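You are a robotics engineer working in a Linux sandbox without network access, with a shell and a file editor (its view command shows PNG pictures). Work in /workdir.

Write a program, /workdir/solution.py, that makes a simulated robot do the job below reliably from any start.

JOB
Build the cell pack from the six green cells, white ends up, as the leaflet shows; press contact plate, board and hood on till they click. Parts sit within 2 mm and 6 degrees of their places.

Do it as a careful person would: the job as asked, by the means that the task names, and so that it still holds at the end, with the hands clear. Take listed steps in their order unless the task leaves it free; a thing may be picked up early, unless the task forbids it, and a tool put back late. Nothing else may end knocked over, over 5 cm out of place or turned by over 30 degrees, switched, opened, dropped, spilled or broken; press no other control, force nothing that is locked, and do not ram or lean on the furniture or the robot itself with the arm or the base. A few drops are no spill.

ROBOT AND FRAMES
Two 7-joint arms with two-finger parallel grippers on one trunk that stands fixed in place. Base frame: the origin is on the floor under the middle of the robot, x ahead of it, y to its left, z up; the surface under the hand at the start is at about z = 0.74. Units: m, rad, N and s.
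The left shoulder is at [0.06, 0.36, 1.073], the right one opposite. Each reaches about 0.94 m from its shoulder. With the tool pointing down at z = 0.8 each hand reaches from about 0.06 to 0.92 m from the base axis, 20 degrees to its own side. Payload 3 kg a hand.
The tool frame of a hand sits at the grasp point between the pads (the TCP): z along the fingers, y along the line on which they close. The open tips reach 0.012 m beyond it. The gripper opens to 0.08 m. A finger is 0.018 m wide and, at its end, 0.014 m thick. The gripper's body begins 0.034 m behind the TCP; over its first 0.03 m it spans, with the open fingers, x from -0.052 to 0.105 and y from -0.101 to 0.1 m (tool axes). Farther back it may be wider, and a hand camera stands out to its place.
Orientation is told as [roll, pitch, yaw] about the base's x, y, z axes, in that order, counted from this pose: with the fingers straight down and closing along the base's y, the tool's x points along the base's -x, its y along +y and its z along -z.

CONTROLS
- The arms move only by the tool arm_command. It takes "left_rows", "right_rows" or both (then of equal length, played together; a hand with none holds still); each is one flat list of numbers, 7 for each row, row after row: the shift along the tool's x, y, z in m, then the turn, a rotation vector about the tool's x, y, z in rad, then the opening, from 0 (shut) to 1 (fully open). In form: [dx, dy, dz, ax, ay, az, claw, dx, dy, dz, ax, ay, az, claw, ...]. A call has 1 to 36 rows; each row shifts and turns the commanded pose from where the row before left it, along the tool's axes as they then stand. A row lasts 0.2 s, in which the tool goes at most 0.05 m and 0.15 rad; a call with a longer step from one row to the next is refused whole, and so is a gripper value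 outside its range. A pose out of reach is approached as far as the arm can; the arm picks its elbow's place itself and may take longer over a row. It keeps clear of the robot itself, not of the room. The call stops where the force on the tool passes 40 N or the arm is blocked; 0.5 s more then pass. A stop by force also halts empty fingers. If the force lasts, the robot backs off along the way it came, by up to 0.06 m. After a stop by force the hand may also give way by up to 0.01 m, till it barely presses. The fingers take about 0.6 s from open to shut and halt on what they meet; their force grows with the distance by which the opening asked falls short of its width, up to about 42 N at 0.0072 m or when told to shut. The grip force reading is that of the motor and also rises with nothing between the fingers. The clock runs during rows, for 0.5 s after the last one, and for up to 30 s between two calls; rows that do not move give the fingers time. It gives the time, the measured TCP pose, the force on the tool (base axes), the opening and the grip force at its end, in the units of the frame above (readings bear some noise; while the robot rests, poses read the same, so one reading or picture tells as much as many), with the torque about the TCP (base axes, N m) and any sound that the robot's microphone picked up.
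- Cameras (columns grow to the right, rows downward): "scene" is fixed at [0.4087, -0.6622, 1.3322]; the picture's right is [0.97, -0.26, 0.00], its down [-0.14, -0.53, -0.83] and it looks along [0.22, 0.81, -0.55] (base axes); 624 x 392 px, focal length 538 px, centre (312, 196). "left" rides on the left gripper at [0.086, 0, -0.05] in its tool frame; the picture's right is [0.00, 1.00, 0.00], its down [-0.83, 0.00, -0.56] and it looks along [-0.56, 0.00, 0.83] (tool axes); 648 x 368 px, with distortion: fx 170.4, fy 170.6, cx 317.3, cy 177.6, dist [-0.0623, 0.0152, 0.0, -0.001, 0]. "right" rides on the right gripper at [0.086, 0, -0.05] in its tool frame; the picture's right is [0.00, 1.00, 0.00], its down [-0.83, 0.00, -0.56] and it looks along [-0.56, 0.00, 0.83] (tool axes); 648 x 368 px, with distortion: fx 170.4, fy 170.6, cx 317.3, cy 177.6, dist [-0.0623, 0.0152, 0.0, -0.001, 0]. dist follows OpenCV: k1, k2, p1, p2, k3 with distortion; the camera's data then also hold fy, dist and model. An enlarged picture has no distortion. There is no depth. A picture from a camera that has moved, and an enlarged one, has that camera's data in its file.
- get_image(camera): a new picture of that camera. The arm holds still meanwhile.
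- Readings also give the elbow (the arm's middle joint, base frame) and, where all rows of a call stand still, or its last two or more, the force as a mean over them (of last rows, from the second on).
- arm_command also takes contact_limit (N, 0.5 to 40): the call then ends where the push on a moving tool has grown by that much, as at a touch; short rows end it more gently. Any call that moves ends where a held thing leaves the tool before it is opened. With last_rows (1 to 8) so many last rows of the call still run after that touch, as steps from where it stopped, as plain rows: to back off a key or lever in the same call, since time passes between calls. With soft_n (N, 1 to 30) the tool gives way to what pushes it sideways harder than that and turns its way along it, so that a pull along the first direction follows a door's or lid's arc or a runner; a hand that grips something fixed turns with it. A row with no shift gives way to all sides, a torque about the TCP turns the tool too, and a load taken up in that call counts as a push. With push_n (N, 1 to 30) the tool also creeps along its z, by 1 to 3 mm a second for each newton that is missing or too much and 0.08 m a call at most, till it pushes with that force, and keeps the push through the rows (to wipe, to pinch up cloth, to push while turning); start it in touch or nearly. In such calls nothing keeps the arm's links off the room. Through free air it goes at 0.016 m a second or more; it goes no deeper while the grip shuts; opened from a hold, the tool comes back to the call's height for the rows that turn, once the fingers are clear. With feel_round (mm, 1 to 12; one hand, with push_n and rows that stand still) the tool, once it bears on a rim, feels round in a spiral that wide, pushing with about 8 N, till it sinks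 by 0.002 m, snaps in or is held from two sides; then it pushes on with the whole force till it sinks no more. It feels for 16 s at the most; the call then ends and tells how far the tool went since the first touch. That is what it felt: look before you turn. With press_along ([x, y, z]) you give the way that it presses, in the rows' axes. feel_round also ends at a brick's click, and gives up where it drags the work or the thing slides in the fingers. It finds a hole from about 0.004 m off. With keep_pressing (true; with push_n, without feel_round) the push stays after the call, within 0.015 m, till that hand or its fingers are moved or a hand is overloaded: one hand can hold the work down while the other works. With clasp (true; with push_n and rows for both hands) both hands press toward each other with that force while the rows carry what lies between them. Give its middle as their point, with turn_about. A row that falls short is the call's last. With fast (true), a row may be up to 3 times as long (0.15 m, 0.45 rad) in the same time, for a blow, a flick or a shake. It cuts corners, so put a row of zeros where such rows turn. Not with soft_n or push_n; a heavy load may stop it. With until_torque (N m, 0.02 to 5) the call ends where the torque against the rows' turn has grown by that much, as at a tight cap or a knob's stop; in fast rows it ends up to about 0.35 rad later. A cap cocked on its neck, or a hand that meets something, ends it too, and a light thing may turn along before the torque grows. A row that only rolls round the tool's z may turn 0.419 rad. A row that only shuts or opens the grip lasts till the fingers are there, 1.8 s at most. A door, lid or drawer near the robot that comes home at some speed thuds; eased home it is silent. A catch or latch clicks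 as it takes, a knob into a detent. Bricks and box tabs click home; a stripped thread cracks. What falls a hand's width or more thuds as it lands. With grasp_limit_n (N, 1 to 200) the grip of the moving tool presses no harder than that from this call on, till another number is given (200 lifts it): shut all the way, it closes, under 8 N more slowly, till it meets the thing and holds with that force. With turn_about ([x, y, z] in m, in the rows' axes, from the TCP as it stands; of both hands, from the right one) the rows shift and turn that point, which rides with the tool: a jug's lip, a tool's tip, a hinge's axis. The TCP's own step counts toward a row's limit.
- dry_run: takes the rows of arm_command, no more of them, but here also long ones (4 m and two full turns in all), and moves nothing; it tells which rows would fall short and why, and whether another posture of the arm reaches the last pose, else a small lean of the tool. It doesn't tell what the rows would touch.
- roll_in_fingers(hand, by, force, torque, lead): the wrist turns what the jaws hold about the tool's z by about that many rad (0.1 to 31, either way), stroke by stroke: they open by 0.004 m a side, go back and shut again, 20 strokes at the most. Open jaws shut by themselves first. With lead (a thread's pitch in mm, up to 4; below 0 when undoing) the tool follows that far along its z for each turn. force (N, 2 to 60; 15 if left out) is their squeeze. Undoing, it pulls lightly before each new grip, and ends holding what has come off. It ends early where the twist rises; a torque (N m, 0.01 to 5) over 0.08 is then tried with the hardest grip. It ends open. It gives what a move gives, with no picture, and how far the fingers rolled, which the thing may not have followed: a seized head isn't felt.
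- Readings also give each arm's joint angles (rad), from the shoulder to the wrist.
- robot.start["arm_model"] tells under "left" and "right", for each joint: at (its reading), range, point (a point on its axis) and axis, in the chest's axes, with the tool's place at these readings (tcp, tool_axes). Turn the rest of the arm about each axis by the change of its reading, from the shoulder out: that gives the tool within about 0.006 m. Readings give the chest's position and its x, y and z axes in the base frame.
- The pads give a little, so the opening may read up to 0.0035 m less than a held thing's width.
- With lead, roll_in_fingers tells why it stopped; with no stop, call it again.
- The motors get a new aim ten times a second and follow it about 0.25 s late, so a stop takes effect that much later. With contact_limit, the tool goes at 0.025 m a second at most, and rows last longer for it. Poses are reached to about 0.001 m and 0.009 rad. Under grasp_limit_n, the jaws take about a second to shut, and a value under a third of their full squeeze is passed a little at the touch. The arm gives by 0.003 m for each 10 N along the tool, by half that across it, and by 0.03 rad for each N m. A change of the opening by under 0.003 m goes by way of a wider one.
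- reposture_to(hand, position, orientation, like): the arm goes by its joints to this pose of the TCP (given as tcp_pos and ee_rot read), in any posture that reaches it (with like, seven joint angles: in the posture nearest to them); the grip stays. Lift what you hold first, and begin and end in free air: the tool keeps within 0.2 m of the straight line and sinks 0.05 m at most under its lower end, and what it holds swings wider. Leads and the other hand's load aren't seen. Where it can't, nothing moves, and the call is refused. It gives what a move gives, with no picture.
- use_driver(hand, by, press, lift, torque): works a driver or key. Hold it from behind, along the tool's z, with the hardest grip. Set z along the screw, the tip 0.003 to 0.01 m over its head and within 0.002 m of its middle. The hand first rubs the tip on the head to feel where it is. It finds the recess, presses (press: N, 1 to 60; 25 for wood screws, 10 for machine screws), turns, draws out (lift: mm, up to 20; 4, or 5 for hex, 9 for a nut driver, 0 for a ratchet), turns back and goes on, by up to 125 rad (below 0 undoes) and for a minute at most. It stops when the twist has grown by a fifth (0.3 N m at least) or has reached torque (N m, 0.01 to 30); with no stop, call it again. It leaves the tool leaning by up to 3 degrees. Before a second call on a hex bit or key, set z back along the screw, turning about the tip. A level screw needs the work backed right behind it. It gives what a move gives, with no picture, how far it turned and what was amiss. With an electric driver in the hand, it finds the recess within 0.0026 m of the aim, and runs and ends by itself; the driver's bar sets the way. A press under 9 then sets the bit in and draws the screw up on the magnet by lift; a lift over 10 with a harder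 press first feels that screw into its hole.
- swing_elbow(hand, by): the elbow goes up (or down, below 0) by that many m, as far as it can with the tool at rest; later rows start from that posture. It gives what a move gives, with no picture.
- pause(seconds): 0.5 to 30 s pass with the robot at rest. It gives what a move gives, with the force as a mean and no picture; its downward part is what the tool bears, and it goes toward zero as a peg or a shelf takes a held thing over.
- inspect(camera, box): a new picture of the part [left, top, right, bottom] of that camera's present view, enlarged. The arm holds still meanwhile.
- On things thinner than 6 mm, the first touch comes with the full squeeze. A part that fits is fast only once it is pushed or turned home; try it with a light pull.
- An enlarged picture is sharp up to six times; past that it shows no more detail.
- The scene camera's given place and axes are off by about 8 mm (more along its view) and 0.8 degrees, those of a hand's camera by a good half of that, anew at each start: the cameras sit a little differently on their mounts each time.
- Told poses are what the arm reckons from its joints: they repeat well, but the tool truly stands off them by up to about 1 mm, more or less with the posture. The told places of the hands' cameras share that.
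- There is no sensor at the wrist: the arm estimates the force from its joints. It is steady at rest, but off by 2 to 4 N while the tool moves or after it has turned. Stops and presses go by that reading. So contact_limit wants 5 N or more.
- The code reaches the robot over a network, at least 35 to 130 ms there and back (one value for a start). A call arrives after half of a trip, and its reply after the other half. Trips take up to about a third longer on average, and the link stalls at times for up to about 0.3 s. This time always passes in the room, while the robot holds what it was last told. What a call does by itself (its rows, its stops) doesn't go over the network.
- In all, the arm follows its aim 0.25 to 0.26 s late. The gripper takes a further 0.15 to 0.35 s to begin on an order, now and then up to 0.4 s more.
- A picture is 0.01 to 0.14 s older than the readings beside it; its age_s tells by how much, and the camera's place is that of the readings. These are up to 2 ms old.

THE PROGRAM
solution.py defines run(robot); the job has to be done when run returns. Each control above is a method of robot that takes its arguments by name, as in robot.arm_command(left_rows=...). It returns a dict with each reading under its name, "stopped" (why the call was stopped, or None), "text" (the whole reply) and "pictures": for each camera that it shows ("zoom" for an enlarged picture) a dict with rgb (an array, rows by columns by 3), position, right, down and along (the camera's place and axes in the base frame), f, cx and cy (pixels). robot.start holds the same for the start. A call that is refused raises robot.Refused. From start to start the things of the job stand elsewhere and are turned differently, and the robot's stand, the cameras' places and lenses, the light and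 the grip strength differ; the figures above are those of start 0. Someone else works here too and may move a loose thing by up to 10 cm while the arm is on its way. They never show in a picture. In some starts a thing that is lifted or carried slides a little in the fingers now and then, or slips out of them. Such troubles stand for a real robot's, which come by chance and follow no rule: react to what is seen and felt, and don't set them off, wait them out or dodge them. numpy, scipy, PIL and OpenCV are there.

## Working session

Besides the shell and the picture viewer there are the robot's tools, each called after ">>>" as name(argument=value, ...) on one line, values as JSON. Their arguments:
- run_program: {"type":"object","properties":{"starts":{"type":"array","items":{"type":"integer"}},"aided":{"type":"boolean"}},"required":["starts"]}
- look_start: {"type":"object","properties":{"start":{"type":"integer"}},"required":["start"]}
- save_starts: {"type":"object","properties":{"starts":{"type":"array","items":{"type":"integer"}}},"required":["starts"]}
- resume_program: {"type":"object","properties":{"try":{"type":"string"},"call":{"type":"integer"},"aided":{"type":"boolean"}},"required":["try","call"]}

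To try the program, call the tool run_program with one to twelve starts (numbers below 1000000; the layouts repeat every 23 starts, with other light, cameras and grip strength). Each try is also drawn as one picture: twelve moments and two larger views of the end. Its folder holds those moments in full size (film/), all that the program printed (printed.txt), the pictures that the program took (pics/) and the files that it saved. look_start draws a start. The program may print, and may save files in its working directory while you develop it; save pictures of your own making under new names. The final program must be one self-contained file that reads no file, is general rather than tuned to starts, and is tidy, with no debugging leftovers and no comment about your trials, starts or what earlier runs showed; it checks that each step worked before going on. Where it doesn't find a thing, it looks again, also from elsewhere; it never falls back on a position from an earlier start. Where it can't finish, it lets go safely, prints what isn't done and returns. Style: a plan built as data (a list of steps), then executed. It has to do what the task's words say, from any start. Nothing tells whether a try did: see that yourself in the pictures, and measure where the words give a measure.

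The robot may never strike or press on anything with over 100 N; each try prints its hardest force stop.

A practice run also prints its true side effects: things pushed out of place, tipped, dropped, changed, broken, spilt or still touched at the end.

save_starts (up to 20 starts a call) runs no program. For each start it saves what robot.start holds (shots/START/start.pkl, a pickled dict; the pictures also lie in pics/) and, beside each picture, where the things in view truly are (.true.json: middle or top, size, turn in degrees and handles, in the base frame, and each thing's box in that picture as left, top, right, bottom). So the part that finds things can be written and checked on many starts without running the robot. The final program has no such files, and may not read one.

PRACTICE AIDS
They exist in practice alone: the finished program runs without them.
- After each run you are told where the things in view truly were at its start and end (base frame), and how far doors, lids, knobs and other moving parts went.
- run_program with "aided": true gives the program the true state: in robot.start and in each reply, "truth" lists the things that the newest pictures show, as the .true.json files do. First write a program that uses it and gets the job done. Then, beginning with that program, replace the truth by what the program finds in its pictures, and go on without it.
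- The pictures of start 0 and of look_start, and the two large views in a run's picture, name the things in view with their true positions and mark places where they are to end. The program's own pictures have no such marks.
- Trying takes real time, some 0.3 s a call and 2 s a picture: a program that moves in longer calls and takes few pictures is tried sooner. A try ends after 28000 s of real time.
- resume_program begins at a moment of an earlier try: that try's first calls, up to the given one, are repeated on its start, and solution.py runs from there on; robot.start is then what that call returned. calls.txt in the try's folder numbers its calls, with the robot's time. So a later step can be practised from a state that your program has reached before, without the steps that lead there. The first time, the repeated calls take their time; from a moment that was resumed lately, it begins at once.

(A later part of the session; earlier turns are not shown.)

```bash
cd /workdir && cat src/70_carry.py
```

```text
# ---------------------------------------------------------------- picking and carrying

@dataclass(eq=False)
class Grip:
    """A way to hold a part: the hand's yaws (degrees), the finger tips' height and the part's width (mm).

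    The yaws and the height count in the part's own frame, or in the frame given for another side up."""
    yaws: tuple
    tips: float
    width: float
    for_seating: bool = False
    frame: np.ndarray = field(default_factory=pose)

    @property
    def opening(self):
        return min(FULL_OPENING, (self.width + 13) * MM)

    def hand(self, yaw, pitch):
        yaw, pitch = math.radians(yaw), math.radians(pitch)
        height = self.tips + 12 * math.cos(pitch) + 9 * abs(math.sin(pitch))
        return self.frame @ pose(height * MM * Z, tool_axes(yaw, pitch))


ALL_ROUND, ACROSS, LENGTHWISE = tuple(range(0, 360, 15)), (0, 180), (90, 270)
GRIPS = {
    CELL: [Grip(ALL_ROUND, 53.7, 18.2, True), Grip(ALL_ROUND, 44, 18.2), Grip(ALL_ROUND, 31, 18.2),
           *(Grip(ALL_ROUND, tips, 18.2, frame=CELL.upended) for tips in (36, 50))],
    TRAY: [Grip(LENGTHWISE, 36, 27.8), Grip(LENGTHWISE, 48, 27.8), Grip(ACROSS, 8, 45.2)],
    PLATE: [Grip(ACROSS, 1.5, 45.2, True), Grip(LENGTHWISE, 1.5, 66.6, True)],
    BOARD: [Grip(LENGTHWISE, 3.5, 45, True), *(Grip(ACROSS, 5.5, 14.4, frame=pose(s * 21 * MM * X)) for s in BOTH)],
    HOOD: [Grip(ACROSS, 58, 49.9, True), Grip(LENGTHWISE, 58, 71.3, True),
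           *(Grip(yaws, 46, width, frame=frame) for frame in (pose(), HOOD.upended)
             for yaws, width in ((ACROSS, 49.9), (LENGTHWISE, 71.3))),
           *(Grip(ACROSS, 46, 49.9, frame=inverse(side)) for side in turned(lying(HOOD, 0)[0], ACROSS))],
}
PITCHES = (0, *(sign * pitch for pitch in (12, 24, 32, 40, 50, 70, 90) for sign in BOTH))
MOST_TILT = math.radians(53)


def tool_tilt(hand):
    return math.acos(np.clip(-hand[2, 2], -1, 1))


def way_out(hand):
    """Upward, as nearly as the flats of the fingers allow."""
    return unit(Z - hand[2, 1] * hand[:3, 1])


@dataclass(eq=False)
class Move:
    """An arm's hold on a thing, with the thing's pose in the hand and the pose that it is bound for."""
    arm: Arm
    thing: Thing
    grip: Grip
    in_hand: np.ndarray
    cost: float
    goal: np.ndarray = None
    width: float = None

    def hand(self, where):
        return where @ inverse(self.in_hand)

    def solids(self):
        return [*hand_solids(self.grip.width * MM), Solid(apply(self.in_hand, self.thing.shape.box(0)))]

    def over(self, gap):
        """The hand's pose with the finger tips that far over the thing's top."""
        hand = self.hand(self.thing.pose)
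        depth = self.thing.box(0)[:, 2].max() - apply(hand, corners_of(finger_solids(0)))[:, 2].min()
        return shifted(hand, (depth + gap) * way_out(hand))


class Carrier(Looker):
    """Takes parts up and sets them down."""

    def __init__(self, robot):
        super().__init__(robot)
        self.held = None

    def takes(self, thing, room, seating):
        """The ways to take the thing up that are in reach and clear, the best first."""
        moves = []
        if thing.shape.is_round and math.sin(tilt_of(thing.pose)) > 0.1:
            axis = thing.pose[:3, 2]
            level = unit(np.cross(Z, axis))
            thing.pose = pose(thing.pose[:3, 3], np.c_[np.cross(level, axis), level, axis])
        for rank, grip in enumerate(GRIPS[thing.shape]):
            solids = hand_solids(grip.opening)
            for yaw, pitch in itertools.product(grip.yaws, [0] * grip.for_seating if seating else PITCHES):
                hand = thing.pose @ grip.hand(yaw, pitch)
                if tool_tilt(hand) > MOST_TILT or abs(hand[2, 1]) > 0.5:
                    continue
                raised = max(0.0, 1.5 * MM - room.over_table(hand, solids))
                hand = shifted(hand, raised * way_out(hand))
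                arms = [arm for arm in self.arms if raised < min(8.5 * MM, 0.3 * thing.shape.height) and arm.reaches(hand)]
                gap = room.clearance(hand, solids) if arms else 0
                if gap < 2 * MM or HAND_BODY[0].distance(apply(inverse(hand), thing.cloud)).min() < 2 * MM:
                    continue
                shallow = grip.for_seating and abs(pitch) > 20 and thing.shape in (CELL, HOOD)
                cost = (1.5 * tool_tilt(hand) + 3 * abs(hand[2, 1]) + 0.15 * rank + 0.4 * shallow
                        + 0.8 * max(0, 1 - gap / (14 * MM)) ** 2)
                for arm in arms:
                    effort = (0.08 * abs(arm.lean_and_yaw(hand)[1]) + 4 * max(0, arm.stretch(hand) - 0.66)
                              + 0.2 * (arm is not self.busy))
                    moves.append(Move(arm, thing, grip, inverse(hand) @ thing.pose, cost + effort))
        return sorted(moves, key=lambda move: move.cost)

    def path(self, move, start, end):
        """The loaded hand's waypoints from the start to the end, or None."""
        lifted = shifted(start, CARRY_GAP * way_out(start))
        path = Room(self.bench, move.thing).low_path(move.arm, lifted, end, move.solids())
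        return path and [lifted, *path]

    def ends(self, move, goals, room, seating):
        """The goals at which the hand could let go of the thing, the best first."""
        arm, solids, ends = move.arm, hand_solids(move.grip.opening), []
        first_yaw = arm.lean_and_yaw(move.hand(move.thing.pose))[1]
        for goal, cost in goals:
            end = move.hand(goal)
            if tool_tilt(end) < MOST_TILT and room.over_table(end, solids) > 0 and arm.reaches(end):
                yaw = arm.lean_and_yaw(end)[1]
                swing = 0.3 * abs(yaw) if seating else 0.1 * abs(yaw - first_yaw)
                cramped = 4 * max(0, arm.stretch(end) - 0.66, 0.36 - arm.stretch(end))
                ends.append((cost + swing + cramped, goal))
        ends.sort(key=lambda entry: entry[0])
        return (goal for _, goal in ends if room.clearance(move.hand(goal), solids) > 3 * MM)

    def plan(self, thing, goals, seating=False):
        """The best move that takes the thing to one of the goals (pairs of pose and cost), or None."""
        room = Room(self.bench, thing)
        downs = -np.array([goal[2, :3] for goal, _ in goals]).reshape(-1, 3)
        moves = [move for move in self.takes(thing, room, seating)
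                 if np.any(downs @ move.in_hand[2, :3] > math.cos(MOST_TILT))]
        for move in moves[:40]:
            arm, start = move.arm, move.hand(thing.pose)
            for move.goal in itertools.islice(self.ends(move, goals, room, seating), 5):
                approach = [move.over(35 * MM), start]
                angles = arm.posture(approach[0])
                if not arm.can_follow(approach, angles) or not room.is_clear(arm, approach, move.grip.opening):
                    break
                path = self.path(move, start, move.hand(move.goal))
                if path and arm.can_follow([*approach, *path], angles):
                    log('plan',thing.shape.name,arm.side,move.grip.tips,move.grip.width,'from',ps(start@pose(axes=TOOL_DOWN)),'to',ps(move.hand(move.goal)@pose(axes=TOOL_DOWN)),'cost %.2f'%move.cost,'gap %.1f'%(room.clearance(start,hand_solids(move.grip.opening))*1000))
                    return move
        return None

    def check_hold(self):
        move = self.held
        if abs(move.arm.width - move.width) > 2 * MM:
            raise Trouble(f"the {move.thing.shape.name} has slipped")

    def pick(self, move):
        arm, thing = move.arm, move.thing
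        self.use(arm)
        arm.opening = move.grip.opening
        self.travel(arm, move.over(35 * MM))
        self.sight(arm, thing)
        self.check_surroundings(arm)
        offset = arm.settle(move.over(5 * MM), within=0.6 * MM)
        hand = move.hand(thing.pose)
        if arm.move(*[shifted(hand, offset)] * 2, contact_limit=8) and apart(arm.pose, hand) > 2.5 * MM:
            raise Trouble(f"the fingers met something on their way to the {thing.shape.name}")
        self.held, move.width = move, arm.grip(0)
        if abs(move.width + 1 * MM - move.grip.width * MM) > 3 * MM:
            arm.grip(move.grip.opening)
            self.held = None
            raise Trouble(f"the fingers did not get hold of the {thing.shape.name}")
        move.in_hand = inverse(arm.pose) @ thing.pose
        move.in_hand = shifted(move.in_hand, -apply(move.in_hand, thing.shape.middle) * Y)

    def way_to(self, end):
        """The loaded hand's waypoints from where it is, if the arm can follow them."""
        arm = self.held.arm
        path = self.path(self.held, arm.aim, end)
        return path if path and arm.can_follow([arm.aim, *path], arm.angles) else None

    def carry(self, end):
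        path = self.way_to(end)
        if not path:
            raise Trouble(f"there is no free way for the {self.held.thing.shape.name}")
        self.held.arm.go(*path, end, step=0.022, swing=0.125)
        self.check_hold()

    def sight_held(self):
        """Measures how the part sits in the fingers, where it may have slid. Tells whether it could be made out."""
        move = self.held
        arm, shape = move.arm, move.thing.shape
        move.thing.pose = arm.pose @ move.in_hand
        views = [arm.look(move.thing.box())]
        freedom = np.array([0.02, 0.001, 0.02, 0.01, 0.4, 0.02])
        fits = [fit(shape, views, move.thing.pose, freedom, axes=arm.pose[:3, :3], reaches=r) for r in (NEAR, FAR)]
        score, where = best_fit(shape, views, fits, slack=0.5 * MM)
        log('held',shape.name,ps(pose(axes=TOOL_DOWN)@move.in_hand),'->',ps(pose(axes=TOOL_DOWN)@inverse(arm.pose)@where),round(score,2))
        if score > 0.25:
            move.thing.pose, move.in_hand = where, inverse(arm.pose) @ where
        return move.thing.pose is where

    def let_go(self, gap=13 * MM):
        """Opens the fingers and lifts them off the part."""
        move, self.held = self.held, None
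        arm = move.arm
        arm.grip(min(FULL_OPENING, arm.width + gap))
        arm.go(shifted(arm.aim, 45 * MM * way_out(arm.aim)), step=0.02)

    def set_down(self):
        move = self.held
        hand = move.hand(move.goal)
        move.arm.go(shifted(hand, 6 * MM * Z), step=0.015)
        move.arm.move(shifted(hand, -6 * MM * Z), step=0.002, contact_limit=5)
        self.check_hold()
        move.thing.pose = at_height(move.arm.pose @ move.in_hand, move.goal[2, 3])
        move.thing.pose[:3, :3] = move.goal[:3, :3]
        self.let_go()

    def shift(self, move):
        """Takes a thing to another place on the mat."""
        self.pick(move)
        self.carry(shifted(move.hand(move.goal), CARRY_GAP * Z))
        self.sight_held()
        self.set_down()

    def put_away(self):
        """Lowers the held part onto a free place, or else where it is, till it is borne, and lets go."""
        move = self.held
        arm, thing = move.arm, move.thing
        move.width, thing.pose = arm.width, arm.aim @ move.in_hand
        height = arm.aim[2, 3] - Room(self.bench).over_table(arm.aim, move.solids())
        for place, _ in self.free_places(thing, 0.5 * X + 0.2 * arm.sign * Y, 1.0):
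            end = at_height(shifted(arm.aim, place - thing.middle), height + CARRY_GAP)
            if arm.reaches(end) and self.way_to(end):
                self.carry(end)
                break
        arm.move(at_height(arm.aim, height - 5 * MM), step=0.003, contact_limit=5)
        self.let_go()

    def empty_hand(self):
        """Leaves the hand empty and high up. The part that it had will have to be found anew."""
        move, arm = self.held, self.busy
        if move:
            self.bench.forget(move.thing)
            if arm.grip(0) > 3 * MM:
                self.put_away()
            self.held = None
        if arm.aim[2, 3] < arm.rest[2, 3]:
            up = [p for p in arm.between(arm.aim, at_height(arm.aim, arm.rest[2, 3]), 0.02) if arm.reaches(p)]
            arm.go(*up[-1:])

    def free_places(self, thing, near, pull):
        """Places on the mat with room for the thing and a hand, with their costs; pull draws them to a point."""
        middle, room = self.bench.mat.pose[:3, 3], Room(self.bench, thing)
        places = middle + level_grid(0.3, 0.02)
        space = np.minimum(room.space_at(places) + 0.05, room.space_at(places, 30 * MM))
        from_edge = places[:, 0] - (middle[0] - MAT.half[0])
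        costs = (8 * np.maximum(0, 0.14 - space) + 4 * np.maximum(0, 0.14 - from_edge)
                 + pull * np.linalg.norm((places - near)[:, :2], axis=1))
        reach = np.min([np.linalg.norm((places - arm.shoulder)[:, :2], axis=1) for arm in self.arms], axis=0)
        costs[(reach > 0.72) | (reach < 0.42) | (room.space_at(places) < thing.shape.radius + 15 * MM)] = math.inf
        chosen = []
        while len(chosen) < 8 and costs.min() < math.inf:
            chosen.append((places[costs.argmin()], costs.min()))
            costs[np.linalg.norm(places - chosen[-1][0], axis=1) < 0.07] = math.inf
        return chosen

    def standing_goals(self, thing, near, pull=1.0):
        return [(goal, cost) for place, cost in self.free_places(thing, near, pull)
                for goal in turned(pose(place), range(0, 360, 30))]

    def plan_standing(self, thing):
        """A move that stands the thing on a free place toward the middle of the mat, or None."""
        return self.plan(thing, self.standing_goals(thing, 0.5 * (thing.middle + 0.5 * X)))

    def plan_lying(self, thing):
        """A move that lays the thing down in such a way that the next one can stand it up, or None."""
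        if not self.takes(thing, Room(self.bench, thing), seating=False):
            return None
        for place, _ in self.free_places(thing, 0.5 * (thing.middle + 0.5 * X), 1.0)[:4]:
            for way in sorted(lying(thing.shape, 0)[::3], key=lambda way: -way[0, 2]):
                goals = turned(shifted(way, place), ALL_ROUND if thing.shape.is_round else ACROSS)
                now, thing.pose = thing.pose, goals[0]
                next_move, thing.pose = self.plan_standing(thing), now
                move = next_move and self.plan(thing, [(shifted(goal, k * 7 * MM * Z), k) for goal in goals for k in (0, 1)])
                if move:
                    return move
        return None

    def plan_handy(self, thing):
        """A move that brings the thing nearer to an upright grasp, or None."""
        return self.plan_standing(thing) or (self.plan_lying(thing) if tilt_of(thing.pose) > 1 else None)

    def plan_clearing(self, thing):
        """A move that takes away the part that is in the way of this thing, or None."""
        everything = self.bench.things
        for other in self.bench.but(thing):
            if other.shape in PARTS and apart(other.pose, thing.pose) < 0.18:
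                self.bench.forget(other)
                helps, self.bench.things = self.plan_handy(thing), everything
                goals = [goal for goal in self.standing_goals(other, 0.5 * X) if apart(goal[0], thing.pose) > 0.18]
                move = helps and self.plan(other, goals)
                if move:
                    return move
        return None

    def make_handy(self, thing):
        move = self.plan_handy(thing) or self.plan_clearing(thing)
        if move is None:
            raise Trouble(f"no hand can get at the {thing.shape.name}")
        self.shift(move)
```

```bash
cd /workdir && cat src/80_build.py
```

```text
# ---------------------------------------------------------------- building the pack

@dataclass(eq=False, frozen=True)
class Step:
    """A step of the plan. For a part that goes on the pack it gives, in mm: its seat in the tray's frame, how far
    over that it enters the pack, and the height of the face to press on, with the fingers' spread for that."""
    title: str
    action: str
    shape: Shape = None
    seat: tuple = (0, 0, 0)
    entry: int = 0
    face: float = 0
    spread: float = 0

    @property
    def pose(self):
        return pose(np.multiply(self.seat, MM))


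PLAN = [
    Step("find the parts", "survey"),
    Step("stand the tray where both hands reach it", "stand_tray", TRAY),
    *(Step(f"put cell {3 * row + place + 1} into the tray", "put_in", CELL,
           seat=((place - 1) * PITCH, (0.5 - row) * PITCH, 6.0), entry=18, face=65.1)
      for row in range(2) for place in range(3)),
    Step("press the contact plate on", "press_on", PLATE, seat=(0, 0, 63.0), entry=9, face=9.9, spread=7),
    Step("press the board on", "press_on", BOARD, seat=(0, 0, 73.2), entry=3, face=12.9, spread=24),
    Step("press the hood on", "press_on", HOOD, seat=(0, 0, 5.7), entry=70, face=80.5, spread=24),
]
ATTEMPTS = 7
PUSHES = (10, 18, 26)


class Builder(Carrier):
    """Does the steps of the plan."""

    def __init__(self, robot):
        super().__init__(robot)
        self.sized_by = None

    def stand_tray(self, _step):
        for _ in range(4):
            tray = self.bench.pack
            goals = [(goal, cost + 0.6 * abs(goal[0, 0])) for goal, cost in self.standing_goals(tray, 0.48 * X, 3.0)
                     if all(np.linalg.norm((goal[:3, 3] - arm.shoulder)[:2]) < 0.72 for arm in self.arms)]
            move = self.plan(tray, goals)
            if move:
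                self.shift(move)
                self.size_up(move.arm)
                return
            self.make_handy(tray)
        raise Trouble("the tray can't be brought to the middle")

    def size_up(self, arm):
        """Measures the pack's place as this arm reckons it. Gives the views."""
        pack = self.bench.pack
        others = self.bench.but(pack)
        if pack.shape is TRAY:
            pack.pose = max(turned(pack.pose, ACROSS), key=lambda way: way[0, 1])
        views = self.view_round(arm, Thing(HOOD, shifted(pack.pose, 4 * MM * Z)))
        freedom = LEVEL + [0, 0, 2 * MM, 0, 0, 0]
        fits = [fit(pack.shape, views, pack.pose, freedom, others, reaches=reaches) for reaches in ((3, *NEAR), FAR)]
        score, where = best_fit(pack.shape, views, fits, others)
        log('size',ps(where),'d',((where-pack.pose)[:3,3]*1000).round(2),round(score,2))
        if score < 0.45:
            raise Trouble("the pack is not where it was")
        pack.pose, self.sized_by = where, arm
        return views

    def seats(self, step):
        """The poses in the room in which the part sits right."""
        return turned(self.bench.pack.pose @ step.pose, ALL_ROUND if step.shape.is_round else ACROSS)

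    def over_pack(self, seat):
        pack = self.bench.pack
        return at_height(seat, pack.pose[2, 3] + pack.shape.height + CARRY_GAP)

    def in_line(self, step, part, distance=3 * MM, degrees=6):
        """Whether the part is on this step's seat or right over it."""
        off = inverse(self.bench.pack.pose @ step.pose) @ part.pose
        angle = max(tilt_of(off), 0 if part.shape.is_round else abs(wrap(yaw_of(off), math.pi)))
        return (part.shape is step.shape and angle < math.radians(degrees)
                and np.linalg.norm(apply(off, part.shape.middle)[:2]) < distance)

    def on_seat(self, step):
        """The part that has got onto this step's seat already, or None."""
        return next((part for part in self.bench.all(step.shape) if self.in_line(step, part)), None)

    def fetch(self, step):
        """Takes up a part for this step, in a grasp with which it can be seated."""
        for _ in range(5):
            parts = [part for part in self.bench.all(step.shape) if not any(self.in_line(s, part) for s in PLAN)]
            if not parts:
                raise Trouble(f"no loose {step.shape.name} is in sight")
            parts.sort(key=lambda part: (tilt_of(part.pose) > 1, apart(part.pose, self.bench.pack.pose)))
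            for board in self.bench.all(BOARD):
                if step.shape is PLATE and apart(board.pose, parts[0].pose) < 0.085:
                    self.examine(board)
            if step.shape in (PLATE, BOARD) or tilt_of(parts[0].pose) > 0.01:
                self.examine(parts[0])
            goals = [(self.over_pack(seat), 0) for seat in self.seats(step)]
            moves = (self.plan(part, goals, seating=True) for part in parts if not self.burdens(part))
            move = next(filter(None, moves), None)
            if move:
                if self.sized_by is not move.arm:
                    self.size_up(move.arm)
                self.pick(move)
                return move.thing
            self.make_handy((self.burdens(parts[0]) or parts)[0])
        raise Trouble(f"the {step.shape.name} can't be taken up upright")

    def burdens(self, part):
        """The loose parts that lie on this one."""
        above = np.vstack([part.cloud + rise * Z for rise in np.arange(2, 22, 1.5) * MM])
        return [other for other in self.bench.but(part) if other.shape in PARTS and other.middle[2] > part.middle[2]
                and apart(other.pose, part.pose) < 0.1 and other.distance(above) < 0]

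    def seating_hand(self, step):
        """The hand's pose with the held part on its seat."""
        move = self.held
        yaw = yaw_of(move.arm.aim @ move.in_hand)
        seat = min(self.seats(step), key=lambda seat: abs(wrap(yaw_of(seat) - yaw)))
        return move.hand(pose(seat[:3, 3], turn(yaw * Z)) if step.shape.is_round else seat)

    def shortfall(self, step, hand):
        """How far over its seat the part is to stop: the fingers don't fit between the cells."""
        if step.shape is not CELL:
            return -2 * MM
        tops = self.bench.pack.pose[2, 3] + (step.seat[2] + step.face + 0.8) * MM
        short = tops - apply(hand, corners_of(finger_solids(18)))[:, 2].min()
        if short > (step.entry - 3) * MM:
            raise Trouble("the cell sits too deep in the fingers to reach its pocket")
        return short

    def lower(self, step, snug):
        """Brings the held part over the pack and lowers it into its place, or till it stops within snug of that."""
        move = self.held
        arm, hand = move.arm, move.hand(move.goal)
        aside = 0 if step.shape.is_round else 1.6 * np.abs(apply(move.in_hand, step.shape.corners)[:, 0]).max()
        viewpoint = shifted(hand, -aside * hand[:3, 0])
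        self.carry(viewpoint)
        for _ in range(3):
            if not self.sight_held():
                raise Trouble(f"the {step.shape.name} doesn't sit in the fingers as it should")
            self.sight(arm, self.bench.pack)
            hand = self.seating_hand(step)
            end = shifted(hand, self.shortfall(step, hand) * Z)
            arm.go(at_height(hand, arm.aim[2, 3]), step=0.02)
            offset = arm.settle(shifted(hand, (step.entry + 4) * MM * Z), move.in_hand[:3, 3])
            self.check_hold()
            arm.move(*[shifted(end, offset)] * 2, step=0.003, contact_limit=6)
            self.check_hold()
            log('DOWN',((arm.pose-end)[:3,3]*1000).round(2),'short %.1f'%((end-hand)[2,3]*1000))
            if arm.pose[2, 3] - end[2, 3] < snug:
                return
            arm.go(at_height(arm.aim, viewpoint[2, 3]), viewpoint, viewpoint, step=0.02)
            self.check_hold()
        raise Trouble(f"the {step.shape.name} doesn't go into its place")

    def push_home(self, arm, clicks, pushes=PUSHES):
        """Pushes harder and harder till there have been more than so many clicks. Tells whether there were."""
        for force in pushes:
            arm.move(*[arm.aim] * 8, push_n=force)
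            log('PUSH',force,'%.1f'%(arm.pose[2,3]*1000),arm.clicks-clicks)
            if arm.clicks > clicks:
                break
        arm.move(*[arm.aim] * 5, push_n=2)
        return arm.clicks > clicks

    def press_down(self, arm, step, part):
        """Presses on the top of a part that lies on its seat, with the finger tips."""
        hands = turned(part.pose @ pose((step.face + 12) * MM * Z, TOOL_DOWN), LENGTHWISE)
        hands = [pose(hand[:3, 3], tool_axes(arm.lean_and_yaw(hand)[1])) for hand in hands]
        hand = min(hands, key=lambda hand: (not arm.reaches(hand), abs(arm.lean_and_yaw(hand)[1])))
        arm.opening = step.spread * MM
        self.travel(arm, shifted(hand, 30 * MM * Z))
        offset, clicks = arm.settle(shifted(hand, 5 * MM * Z), within=0.8 * MM), arm.clicks
        lowest = self.bench.pack.pose[2, 3] + (step.seat[2] + step.face + 12 - 3) * MM
        if not arm.move(*[at_height(shifted(hand, offset), lowest)] * 2, step=0.003, contact_limit=6):
            raise Trouble(f"the fingers feel no {step.shape.name} on the pack")
        self.push_home(arm, clicks, PUSHES[:1] if step.shape is CELL else PUSHES)
        arm.go(shifted(arm.aim, 30 * MM * Z), step=0.02)

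    def confirm(self, step, part, pressed):
        """Checks by sight that the part sits on its seat, presses it down if need be, and counts it to the pack."""
        arm, pack = self.busy, self.bench.pack
        for _ in range(3):
            views = self.size_up(arm)
            seat, others = pack.pose @ step.pose, self.bench.but(part, None if step.shape is CELL else pack)
            starts = [part.pose] + [shifted(seat, rise * MM * Z) for rise in range(0, min(step.entry, 18), 5)]
            fits = [fit(step.shape, views, start, NEARLY_LEVEL, others, reaches=(3, *NEAR)) for start in starts]
            score, part.pose = best_fit(step.shape, views, fits, others)
            log('REL',step.shape.name,ps(inverse(seat)@part.pose),round(score,2),pressed)
            if score < FOUND or not self.in_line(step, part):
                self.bench.forget(part)
                raise Trouble(f"the {step.shape.name} is not on its seat")
            if pressed and self.in_line(step, part, 2 * MM, 4) and part.pose[2, 3] - seat[2, 3] < 1.5 * MM:
                self.bench.join(part, step.pose)
                return
            self.press_down(arm, step, part)
            pressed = True
        raise Trouble(f"the {step.shape.name} doesn't go home")

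    def put_in(self, step):
        """A cell is let go once its foot is in the pocket, and slides down the rest of it."""
        cell = self.on_seat(step)
        if cell is None:
            cell = self.fetch(step)
            self.lower(step, 1.2 * MM)
            cell.pose = self.bench.pack.pose @ step.pose
            self.let_go()
        self.confirm(step, cell, pressed=True)

    def press_on(self, step):
        part, clicked = self.on_seat(step), False
        if part is None:
            part = self.fetch(step)
            clicks = self.busy.clicks
            self.lower(step, 8 * MM)
            clicked = self.push_home(self.busy, clicks)
            part.pose = self.bench.pack.pose @ step.pose
            self.let_go(8 * MM)
        self.confirm(step, part, pressed=clicked)

    def recover(self, step, attempt):
        """Empties the hand and finds out afresh where everything is, also a part that has fallen."""
        self.empty_hand()
        if step.shape is None:
            return
        bench, views, self.sized_by = self.bench, self.tour(attempt), None
        bench.update(views, *bench.all(bench.pack_shape))
        bench.find(views, (CELL, HOOD, TRAY), lying)
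        if bench.lacking(step.shape):
            heights = np.linspace(step.seat[2], step.seat[2] + step.entry, math.ceil(step.entry / 10) + 1)
            bench.find_on_pack(views, step.shape, heights * MM)
        if any(bench.has_left(pack, views) for pack in bench.all(bench.pack_shape)):
            bench.update(views)

    def do(self, step):
        """Tries a step, with a new look at the bench after each trouble. Tells whether it got done."""
        for attempt in range(ATTEMPTS):
            try:
                log('STEP',step.title,attempt)
                if attempt:
                    self.recover(step, attempt)
                getattr(self, step.action)(step)
                return True
            except (Trouble, self.robot.Refused) as trouble:
                log('TROUBLE',trouble)
                print(f"{step.title}: {trouble}")
        return False

    def withdraw(self):
        """Lets go of what is still held and takes both hands away from the work."""
        for action in (self.empty_hand, *(functools.partial(self.park, arm) for arm in self.arms)):
            try:
                action()
            except (Trouble, self.robot.Refused) as trouble:
                print(f"take the hands away: {trouble}")


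def run(robot):
    builder, to_do = Builder(robot), list(PLAN)
    while to_do and builder.do(to_do[0]):
        to_do.pop(0)
    builder.withdraw()
    for step in to_do:
        print(f"Not done: {step.title}")
    if not to_do:
        print("The cell pack is built.")
```

```bash
cd /workdir && cat src/30_vision.py src/40_find.py
```

```text
# ---------------------------------------------------------------- seeing

@functools.cache
def finger_solids(opening_mm):
    half = opening_mm / 2
    fingers = []
    for s in BOTH:
        fingers.append(block(9, 7.2, -7, 12, y=s * (half + 7.2)))
        fingers.append(Solid(rectangle(9, 3.5, -6, y=s * (half + 11)), rectangle(10.5, 8, -24, y=s * (half + 18.5)),
                             rectangle(10.5, 8, -35, y=s * (half + 18.5))))
    return fingers


def hand_solids(opening):
    """Fingers, body, camera and wrist in the tool's frame."""
    return finger_solids(round(opening / MM)) + HAND_BODY


HAND_BODY = [
    Solid(rectangle(13, 93, -34), rectangle(21, 101, -48), rectangle(32, 103, -110)),
    Solid(rectangle(4, 17, -48, x=88), rectangle(20, 17, -72, x=92), rectangle(10, 17, -110, x=40)),
    block(16, 21, -95, -46, x=-37),
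    rod(50, -280, -105, corners=12),
]


def sample(image, pixels):
    return cv2.remap(image, pixels.astype(np.float32), None, cv2.INTER_LINEAR)


class View:
    """An undistorted picture with the pose of its camera and of the hand that carries it."""

    def __init__(self, picture, camera, hand, opening):
        self.rgb = np.asarray(picture["rgb"], np.uint8)
        self.f, self.centre = picture["f"], np.array([picture["cx"], picture["cy"]])
        self.size = np.array(self.rgb.shape[1::-1])
        self.camera, self.hand = camera, hand
        self.screens = hand_solids(opening)[:5]
        self.slope_maps = {}

    @property
    def eye(self):
        return self.camera[:3, 3]

    def project(self, points):
        local = (points - self.eye) @ self.camera[:3, :3]
        return self.centre + self.f * local[..., :2] / np.maximum(local[..., 2:], 1e-6)

    def scale(self, point):
        """Pixels to the metre at this point."""
        return self.f / max((point - self.eye) @ self.camera[:3, 2], 0.02)

    def frames(self, points, border=3):
        pixels = self.project(points)
        return np.all((pixels > border) & (pixels < self.size - 1 - border), axis=-1)

    def sees(self, points, others=()):
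        """Which of the points lie in the picture, hidden neither by the hand nor by the other things."""
        seen = self.frames(points)
        rays = unit(points - self.eye)
        screens = [(self.hand, self.screens, 1.5 * MM)]
        for thing in others:
            if np.any(np.linalg.norm(np.cross(rays, thing.middle - self.eye), axis=1) < thing.shape.radius):
                screens.append((thing.pose, thing.shape.solids, 1 * MM))
        for frame, solids, grown in screens:
            if seen.any():
                back = inverse(frame)
                eye, local = apply(back, self.eye), apply(back, points[seen])
                seen[seen] = np.min([solid.crossing(eye, local, grown) for solid in solids], axis=0) > 1
        return seen

    def unexplained(self, things):
        """A mask of the pixels that none of the things covers."""
        mask = np.ones(self.rgb.shape[:2], np.uint8)
        for thing in things:
            for solid in thing.shape.solids:
                pixels = np.clip(self.project(apply(thing.pose, solid.corners)), -1e4, 1e4)
                cv2.fillConvexPoly(mask, cv2.convexHull(pixels.round().astype(np.int32)), 0)
        return cv2.erode(mask, np.ones((5, 5), np.uint8))

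    def slopes(self, blur):
        """Maps of the colour steps along columns and along rows, and of the brightness around, in 1/64 grey levels.

        The more they are blurred, the smaller they are kept."""
        level = int(np.clip(round(2 * math.log2(max(blur, 1.0))), 0, 8))
        if level not in self.slope_maps:
            sigma = 2 ** (level / 2)
            soft = cv2.GaussianBlur(self.rgb * np.float32(64), (0, 0), sigma)
            span, gain = 2 * round(3 * sigma) + 1, 1.25 * math.hypot(sigma, 1)
            maps = [cv2.Sobel(soft, -1, *order, ksize=1, scale=gain) for order in ((1, 0), (0, 1))]
            size = (self.size * min(1, 1.42 / sigma)).astype(int)
            self.slope_maps[level] = [cv2.resize(m, size).astype(np.int16) for m in (*maps, cv2.blur(soft, (span, span)))]
        return self.slope_maps[level]

    def contrast(self, pixels, normals, looks, blur, around):
        """How strongly the pixels (edges, trials, 2) show the expected edges, against the brightness around."""
        maps = self.slopes(blur)
        pixels, around = ((p + 0.5) * (maps[0].shape[1::-1] / self.size) - 0.5 for p in (pixels, around))
        across, down, level = map(sample, maps, (pixels, pixels, around))
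        normals, looks = normals.astype(np.float32)[:, None], looks.astype(np.float32)
        steps = -(across * normals[..., :1] + down * normals[..., 1:]) / (level + 640)
        return (steps @ looks[:, :3, None])[..., 0] + looks[:, 3:] * np.abs(steps[..., 1])

    def outline(self, shape, where, index):
        """These edge samples' places in the room, their pixels and the outward direction there."""
        points = apply(where, shape.at[index])
        pixels = self.project(points)
        way, out = (self.project(points + 0.1 * MM * v[index] @ where[:3, :3].T) - pixels
                    for v in (shape.way, shape.out))
        normals = unit(way[:, ::-1] * [1, -1])
        return points, pixels, normals * np.where((normals * out).sum(axis=1) < 0, -1, 1)[:, None]

    def edges(self, shape, where, others=()):
        """The index and the outline of the edge samples that show in this picture."""
        index = shape.shown(apply(inverse(where), self.eye))
        index = index[self.sees(apply(where, shape.at[index]), others)]
        return index, *self.outline(shape, where, index)

    def misses(self, shape, where, others, reach):
        """Pairs each edge sample with the picture's edge within reach of it.

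        Gives the samples' index and place, the direction in the room in which the picture's edge lies off,
        how far it does (m) and a weight, which is 0 where no edge shows."""
        index, points, pixels, normals = self.edges(shape, where, others)
        if not len(index):
            return index, points, points, np.zeros(0), np.zeros(0)
        span = max(2.5, reach * self.scale(points.mean(axis=0)))
        steps = np.linspace(-span, span, 21)
        trials = pixels[:, None] + steps[:, None] * normals[:, None]
        strength = self.contrast(trials, normals, shape.look[index], span / 6, pixels[:, None])
        before, here, after = strength[:, :-2], strength[:, 1:-1], strength[:, 2:]
        merit = np.where((here >= before) & (here > after), np.clip(here - 0.08, 0, None), 0)
        best = np.arange(len(index)), (np.sqrt(merit) * (1.2 - (steps[1:-1] / span) ** 2)).argmax(axis=1)
        bend = np.minimum(before[best] - 2 * here[best] + after[best], -1e-9)
        nudge = np.clip(0.5 * (before[best] - after[best]) / bend, -0.5, 0.5)
        offset = steps[1:-1][best[1]] + nudge * (steps[1] - steps[0])
        depth = (points - self.eye) @ self.camera[:3, 2]
        slope = np.c_[normals * self.f, -(normals * (pixels - self.centre)).sum(axis=1)] / depth[:, None]
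        return (index, points, unit(slope) @ self.camera[:3, :3].T, offset / np.linalg.norm(slope, axis=1),
                np.clip(merit[best] / 0.12, 0, 1))


def levers(points, directions, frame):
    """How far the points go along the directions for shifts along and turns about the frame's axes."""
    return np.c_[directions @ frame[:3, :3], np.cross(points - frame[:3, 3], directions) @ frame[:3, :3]]


def nudge(frame, change):
    """The motion in the room for a small shift along and turn about the frame's axes."""
    return frame @ pose(change[:3], turn(change[3:])) @ inverse(frame)


def robust_step(rates, misses, weights, spread, freedom, so_far):
    """Least squares that discounts misses beyond the spread; each unknown is held near 0 by its freedom."""
    step = np.zeros(rates.shape[1])
    hold = (2 * spread / np.maximum(freedom, 1e-9)) ** 2
    for _ in range(4):
        trust = weights / (1 + ((misses - rates @ step) / spread) ** 2) ** 2
        step = np.linalg.solve(rates.T * trust @ rates + np.diag(hold), rates.T @ (trust * misses) - hold * so_far)
    return step


LEVEL = np.array([0.02, 0.02, 0, 0, 0, 0.5])
FREE = np.array([0.02, 0.02, 0.02, 0.5, 0.5, 0.5])
NEARLY_LEVEL = np.array([0.02, 0.02, 0.02, 0.03, 0.03, 0.5])
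SWAY = np.array([0, 0, 0, 0.005, 0.005, 0.003])
NEAR = (2, 1.5, 1.1, 0.8, 0.6)
FAR = (9, 7, 5, 3, *NEAR)


def fit(shape, views, where, freedom=LEVEL, others=(), axes=np.eye(3), reaches=NEAR):
    """Moves the part till its edges lie on the pictures' edges; freedom counts along and about the axes."""
    so_far = np.zeros(6)
    for reach in reaches:
        frame = pose(apply(where, shape.middle), axes)
        found = [view.misses(shape, where, others, reach * MM) for view in views]
        _, points, directions, misses, weights = map(np.concatenate, zip(*found))
        pixel = 1 / max(view.scale(frame[:3, 3]) for view in views)
        rates = levers(points, directions, frame)
        if shape.is_round:
            spin = where[:3, 2] @ axes
            rates[:, 3:] -= np.outer(rates[:, 3:] @ spin, spin)
        step = robust_step(rates, misses, weights, max(0.6 * reach * MM, pixel), freedom, so_far)
        so_far += step
        where = nudge(frame, step) @ where
    return where


def support(shape, view, where, others=(), slack=0.5 * MM):
    """For each edge sample that should show: its index and how well the picture bears it out (0 to 1)."""
    slack = max(slack, 1.2 / view.scale(where[:3, 3]))
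    index, _, _, misses, weights = view.misses(shape, where, others, 1.5 * slack)
    return index, weights * (np.abs(misses) < slack)


def agreement(shape, views, where, others=(), slack=1 * MM):
    """The share of the thing's outline and of its marks that the pictures bear out; little if few edges show."""
    index, borne = map(np.concatenate, zip(*(support(shape, view, where, others, slack) for view in views)))
    weights = np.where(shape.is_mark[index], 1.5, 1)
    return (weights * borne).sum() / max(weights.sum(), 50)


def best_fit(shape, views, poses, others=(), slack=1 * MM):
    """The agreement of the pose that agrees best, and that pose."""
    return max(((agreement(shape, views, p, others, slack), p) for p in poses), key=lambda pair: pair[0])


def groove(views, where):
    """How dark the groove under a cell's white end shows (0 to 1), if the cell lies like this."""
    depths = [0.0]
    for view in views:
        x, y, _ = apply(inverse(where), view.eye)
        around = [9.1 * heading(math.atan2(y, x) + angle) for angle in np.linspace(-0.6, 0.6, 9)]
        points = apply(where, (np.array(around)[:, None] + np.outer(np.arange(56.5, 63.3, 0.25), Z)) * MM)
        green = sample(view.rgb, view.project(points))[..., 1].mean(axis=0) + 3
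        depths.append(np.max(1 - green[5:-5] / np.minimum(green[:-10], green[10:])))
    return max(depths)


def is_upended(thing, views):
    """Whether a cell's white end is the one that was taken for its foot."""
    if thing.shape is CELL: log('groove %.2f %.2f'%(groove(views,thing.pose),groove(views,thing.pose@CELL.upended)))
    return thing.shape is CELL and groove(views, thing.pose @ CELL.upended) > max(0.15, 2 * groove(views, thing.pose))


def fit_mount(thing, sightings, mount):
    """Finds how the camera sits on the hand, from a thing that stands level and where each view alone places it.

    Gives the mount, the thing's pose and the usual miss of an edge in the worst view."""
    shape, planes = thing.shape, []
    for view, where in sightings:
        index, _, directions, misses, weights = view.misses(shape, where, (), 0.8 * MM)
        points = apply(inverse(view.camera), apply(where, shape.at[index]) + directions * misses[:, None])
        normals = unit(np.cross(np.cross(points, directions @ view.camera[:3, :3]), points))
        planes.append((view.hand, shape.at[index][weights > 0.5], normals[weights > 0.5]))

    def changed(change):
        return mount @ pose(change[:3], turn(change[3:6])), thing.pose @ pose(change[6:9], turn(change[9:]))

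    def misses_by_view(change):
        camera, where = changed(change)
        return [(apply(inverse(hand @ camera) @ where, at) * normals).sum(axis=1) for hand, at, normals in planes]

    freedom = np.r_[[5 * MM] * 3, [0.01] * 3, 0.05, 0.05, 1e-5, 1e-4, 1e-4, 0.5]
    best = least_squares(lambda c: np.r_[np.arcsinh(np.concatenate(misses_by_view(c)) / (0.5 * MM)), c / freedom],
                         np.zeros(12), x_scale=freedom).x
    return *changed(best), max(np.median(np.abs(misses)) for misses in misses_by_view(best))


# ---------------------------------------------------------------- finding

def scores(shape, masks, where, shifts, blur):
    """How clearly the thing's edges show, shifted by each of the shifts; masks holds each view's free pixels."""
    total, count = np.zeros(len(shifts)), np.zeros(len(shifts))
    for view, mask in masks.items():
        index = shape.shown(apply(inverse(where), view.eye))
        index = index[::max(1, len(index) // 40)]
        points, _, normals = view.outline(shape, where, index)
        trials = view.project(points[:, None] + shifts)
        free = sample(mask, trials)
        contrast = view.contrast(trials, normals, shape.look[index], blur * view.scale(where[:3, 3]), trials)
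        total += (np.clip(contrast / 0.25, -0.5, 1) * free).mean(axis=0)
        count += free.mean(axis=0)
    return total / (count + 0.3)


def level_grid(half, step):
    count = round(half / step)
    x, y = np.mgrid[-count:count + 1, -count:count + 1].reshape(2, -1) * step
    return np.c_[x, y, np.zeros(len(x))]


def best_views(views, point, radius=0.0):
    """Of the views from each place, the most enlarged one that frames a ball round the point, or else the point."""
    best = {}
    for view in sorted(views, key=lambda view: (bool(view.frames(point, radius * view.scale(point))), view.f)):
        if view.frames(point):
            best[tuple(view.eye.round(2))] = view
    return list(best.values())


def upright(shape, z):
    period = 15 if shape.is_round else 180 if shape in STOCK else 360
    return [pose(z * Z, turn(yaw * Z)) for yaw in np.radians(range(0, period, 15))]


def lying(shape, z):
    """The ways in which a tall part may lie on a side, its middle over the origin."""
    sides = [(Y, shape.half[0])] + ([] if shape.is_round else [(X, shape.half[1])])
    return [pose((z + half) * Z, turn(yaw * Z) @ turn(math.pi / 2 * axis)) @ pose(-shape.middle)
            for axis, half in sides for yaw in np.radians(range(0, 360, 10))]


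class Search:
    """Looks for one shape in some views, leaving out what the other things cover."""

    def __init__(self, shape, views, others=(), slack=2.5 * MM):
        self.shape, self.others, self.slack = shape, others, slack
        self.masks = {view: view.unexplained(others) for view in views}
        self.step = float(np.clip(0.12 * shape.radius, 6 * MM, 20 * MM))

    def views_of(self, point, radius):
        views = list(self.masks)
        return views if self.shape.radius > 0.15 else best_views(views, point, radius)

    def best_of(self, attitudes, centre, half, step):
        """Each place of a level grid round the centre, with its best score and the attitude that gives it."""
        shifts = level_grid(half, step)
        views = self.views_of(apply(attitudes[0], self.shape.middle) + centre, max(half, self.shape.radius) / 2)
        masks = {view: self.masks[view] for view in views}
        table = np.array([scores(self.shape, masks, shifted(a, centre), shifts, 0.55 * step) for a in attitudes])
        return centre + shifts, table.max(axis=0), table.argmax(axis=0)

    def seeds(self, attitudes, centre, half, count):
        tiles = [self.best_of(attitudes[::2], centre + tile, min(half, 0.07), self.step)
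                 for tile in level_grid(half, 0.14)]
        places, values, _ = map(np.concatenate, zip(*tiles))
        values[np.abs(places - centre).max(axis=1) > half + self.step] = 0
        for _ in range(count):
            if values.max() > 0.12:
                place = places[values.argmax()]
                values[np.linalg.norm(places - place, axis=1) < 3 * self.step] = 0
                yield place

    def settled(self, where):
        """Fits the thing from this pose on. Gives how well it then agrees, and its pose."""
        views = self.views_of(apply(where, self.shape.middle), self.shape.radius / 2)
        if not views:
            return 0.0, where
        reaches = np.geomspace(max(0.5 * self.step, 4 * MM), 0.7 * self.slack, 5) / MM
        level = fit(self.shape, views, where, LEVEL, self.others, reaches=reaches)
        results = [(agreement(self.shape, views, level, self.others, self.slack), level)]
        if len(views) > 1 and self.shape in PARTS and 0.15 < results[0][0] < 0.95:
            free = fit(self.shape, views, level, FREE, self.others, reaches=[8, 7, 6, *reaches])
            if (apply(free, self.shape.corners) - apply(level, self.shape.corners))[:, 2].max() > 1.3 * self.slack:
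                results.append((agreement(self.shape, views, free, self.others, self.slack) - 0.04, free))
        return max(results, key=lambda result: result[0])

    def near(self, attitudes, centre, half, count=4):
        """The likeliest poses within half of the centre (its height aside), best first, with their agreement."""
        found = []
        for seed in self.seeds(attitudes, centre * [1, 1, 0], half, count):
            places, values, which = self.best_of(attitudes, seed, 1.35 * self.step, self.step / 3)
            found.append(self.settled(shifted(attitudes[which[values.argmax()]], places[values.argmax()])))
        return sorted(found, key=lambda result: -result[0])


TABLE_HEIGHT = 0.74
FOUND = 0.6
STOCK = {LEAFLET: 1, CELL: 6, DEAD_CELL: 4, STAND: 1, HOOD: 1, TRAY: 1, BOARD: 1, PLATE: 1, REST: 1}


class Bench:
    """What stands where on the work mat. The pack is the tray with all that has been put on it."""

    def __init__(self, level=TABLE_HEIGHT):
        self.level, self.mat, self.things = level, None, []
        self.stock, self.pack_shape = dict(STOCK), TRAY

    def all(self, shape):
        return [thing for thing in self.things if thing.shape is shape]

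    def one(self, shape):
        if not self.all(shape):
            raise Trouble(f"no {shape.name} is in sight")
        return self.all(shape)[0]

    @property
    def pack(self):
        return self.one(self.pack_shape)

    def but(self, *left_out):
        return [thing for thing in self.things if thing not in left_out]

    def screens(self, thing):
        """The things that may hide some of this one; it may well lie on top of a flat one that seems to."""
        return [other for other in self.but(thing) if other.middle[2] > self.level + 8 * MM]

    def forget(self, *things):
        self.things = self.but(*things)

    def lacking(self, shape):
        return self.stock[shape] - len(self.all(shape))

    def join(self, part, seat):
        """Counts the part as a piece of the pack from now on."""
        pack = self.pack
        self.forget(part)
        self.stock[part.shape] -= 1
        self.stock[pack.shape] = 0
        self.pack_shape = pack.shape = pack.shape.joined(part.shape, seat)
        self.stock = {pack.shape: 1, **self.stock}

    def has_left(self, thing, views):
        """Whether the views show the thing's place, and no such thing there."""
        views = best_views(views, thing.middle, thing.shape.radius / 2)
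        borne = [support(thing.shape, view, thing.pose, self.but(thing), 3 * MM)[1] for view in views]
        return any(len(values) > 60 for values in borne) and np.concatenate(borne).mean() < 0.55

    def add_found(self, shape, views, attitudes, centre, half):
        search = Search(shape, views, self.things, slack=(5 if shape is LEAFLET else 2.5) * MM)
        for score, where in search.near(attitudes, centre, half, 2 * self.lacking(shape) + 4):
            thing = Thing(shape, where)
            points = np.vstack([thing.cloud, thing.middle])
            solid = [other for other in self.things if {other.shape, shape} != {STAND, DEAD_CELL}]
            apart_from_all = all(other.distance(points) > (-3 if other.shape is shape else -5) * MM for other in solid)
            if score > FOUND and self.lacking(shape) and apart_from_all:
                self.things = [*self.things, thing]
                log('found',shape.name,ps(where),round(score,2))

    def find_mat(self, views):
        found = Search(MAT, views, slack=8 * MM).near([pose(self.level * Z)], 0.7 * X, 0.28)
        if not found or found[0][0] < 0.3:
            raise Trouble("the work mat is not in sight")
        self.mat = Thing(MAT, found[0][1])

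    def find(self, views, shapes, attitudes=upright):
        for shape in shapes:
            if self.lacking(shape):
                ways = [pose(self.level * Z)] if shape is LEAFLET else attitudes(shape, self.level)
                self.add_found(shape, views, ways, self.mat.pose[:3, 3] - 0.05 * X, 0.42)

    def loose_shapes(self):
        return [shape for shape in self.stock if shape in (*PARTS, self.pack_shape)]

    def find_on_pack(self, views, shape, heights):
        """Looks for a part that has fallen on or into the pack, at these heights over the table."""
        for pack in self.all(self.pack_shape):
            ways = [way for z in heights for way in upright(shape, self.level + z)]
            found = Search(shape, views, self.but(pack)).near(ways, pack.middle, 30 * MM, 8)
            if found and self.lacking(shape):
                views = best_views(views, pack.middle, pack.shape.radius)
                score, where = best_fit(shape, views, [where for _, where in found], self.things, 2.5 * MM)
                log('on pack',shape.name,ps(inverse(pack.pose)@where),round(score,2))
                if score > FOUND:
                    self.things = [*self.things, Thing(shape, where)]

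    def align(self, view):
        """Turns the view a little, so that the known things show where they are: a hand's told pose is a bit off."""
        marks, so_far = self.but(*self.all(LEAFLET)), np.zeros(6)
        for reach in (9 * MM, 6 * MM, 4 * MM) if marks else ():
            found = [view.misses(thing.shape, thing.pose, self.but(thing), reach) for thing in marks]
            _, points, directions, misses, weights = map(np.concatenate, zip(*found))
            step = robust_step(levers(points, directions, view.camera), misses, weights, 0.5 * reach, SWAY, so_far)
            so_far += step
            view.camera = view.camera @ pose(axes=turn(-step[3:]))

    def take_stock(self, views):
        """Finds the mat, and the things that show from the first place; the other places then have their say."""
        self.find_mat(views)
        self.find([view for view in views if close(view.camera, views[0].camera, 0.01, 0.1)], self.stock)
        for thing in self.but(*self.all(LEAFLET)):
            thing.pose = fit(thing.shape, best_views(views, thing.middle) or views, thing.pose, reaches=(10, 8, 7))
        for view in views:
            self.align(view)
        for thing in self.but(*self.all(LEAFLET)):
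            score, thing.pose = Search(thing.shape, views, self.screens(thing)).settled(thing.pose)
            if score < 0.5:
                self.forget(thing)

    def update(self, views, *trusted):
        """Forgets the things that have left their places, and looks for those that are missing."""
        for view in views:
            self.align(view)
        gone = [thing for thing in self.but(*self.all(LEAFLET), *trusted) if self.has_left(thing, views)]
        for t in gone: log('gone',t.shape.name,ps(t.pose))
        wanted = [*self.loose_shapes(), *(thing.shape for thing in gone)]
        self.forget(*gone)
        self.find(views, [shape for shape in self.stock if shape in wanted or not self.all(shape)])
```

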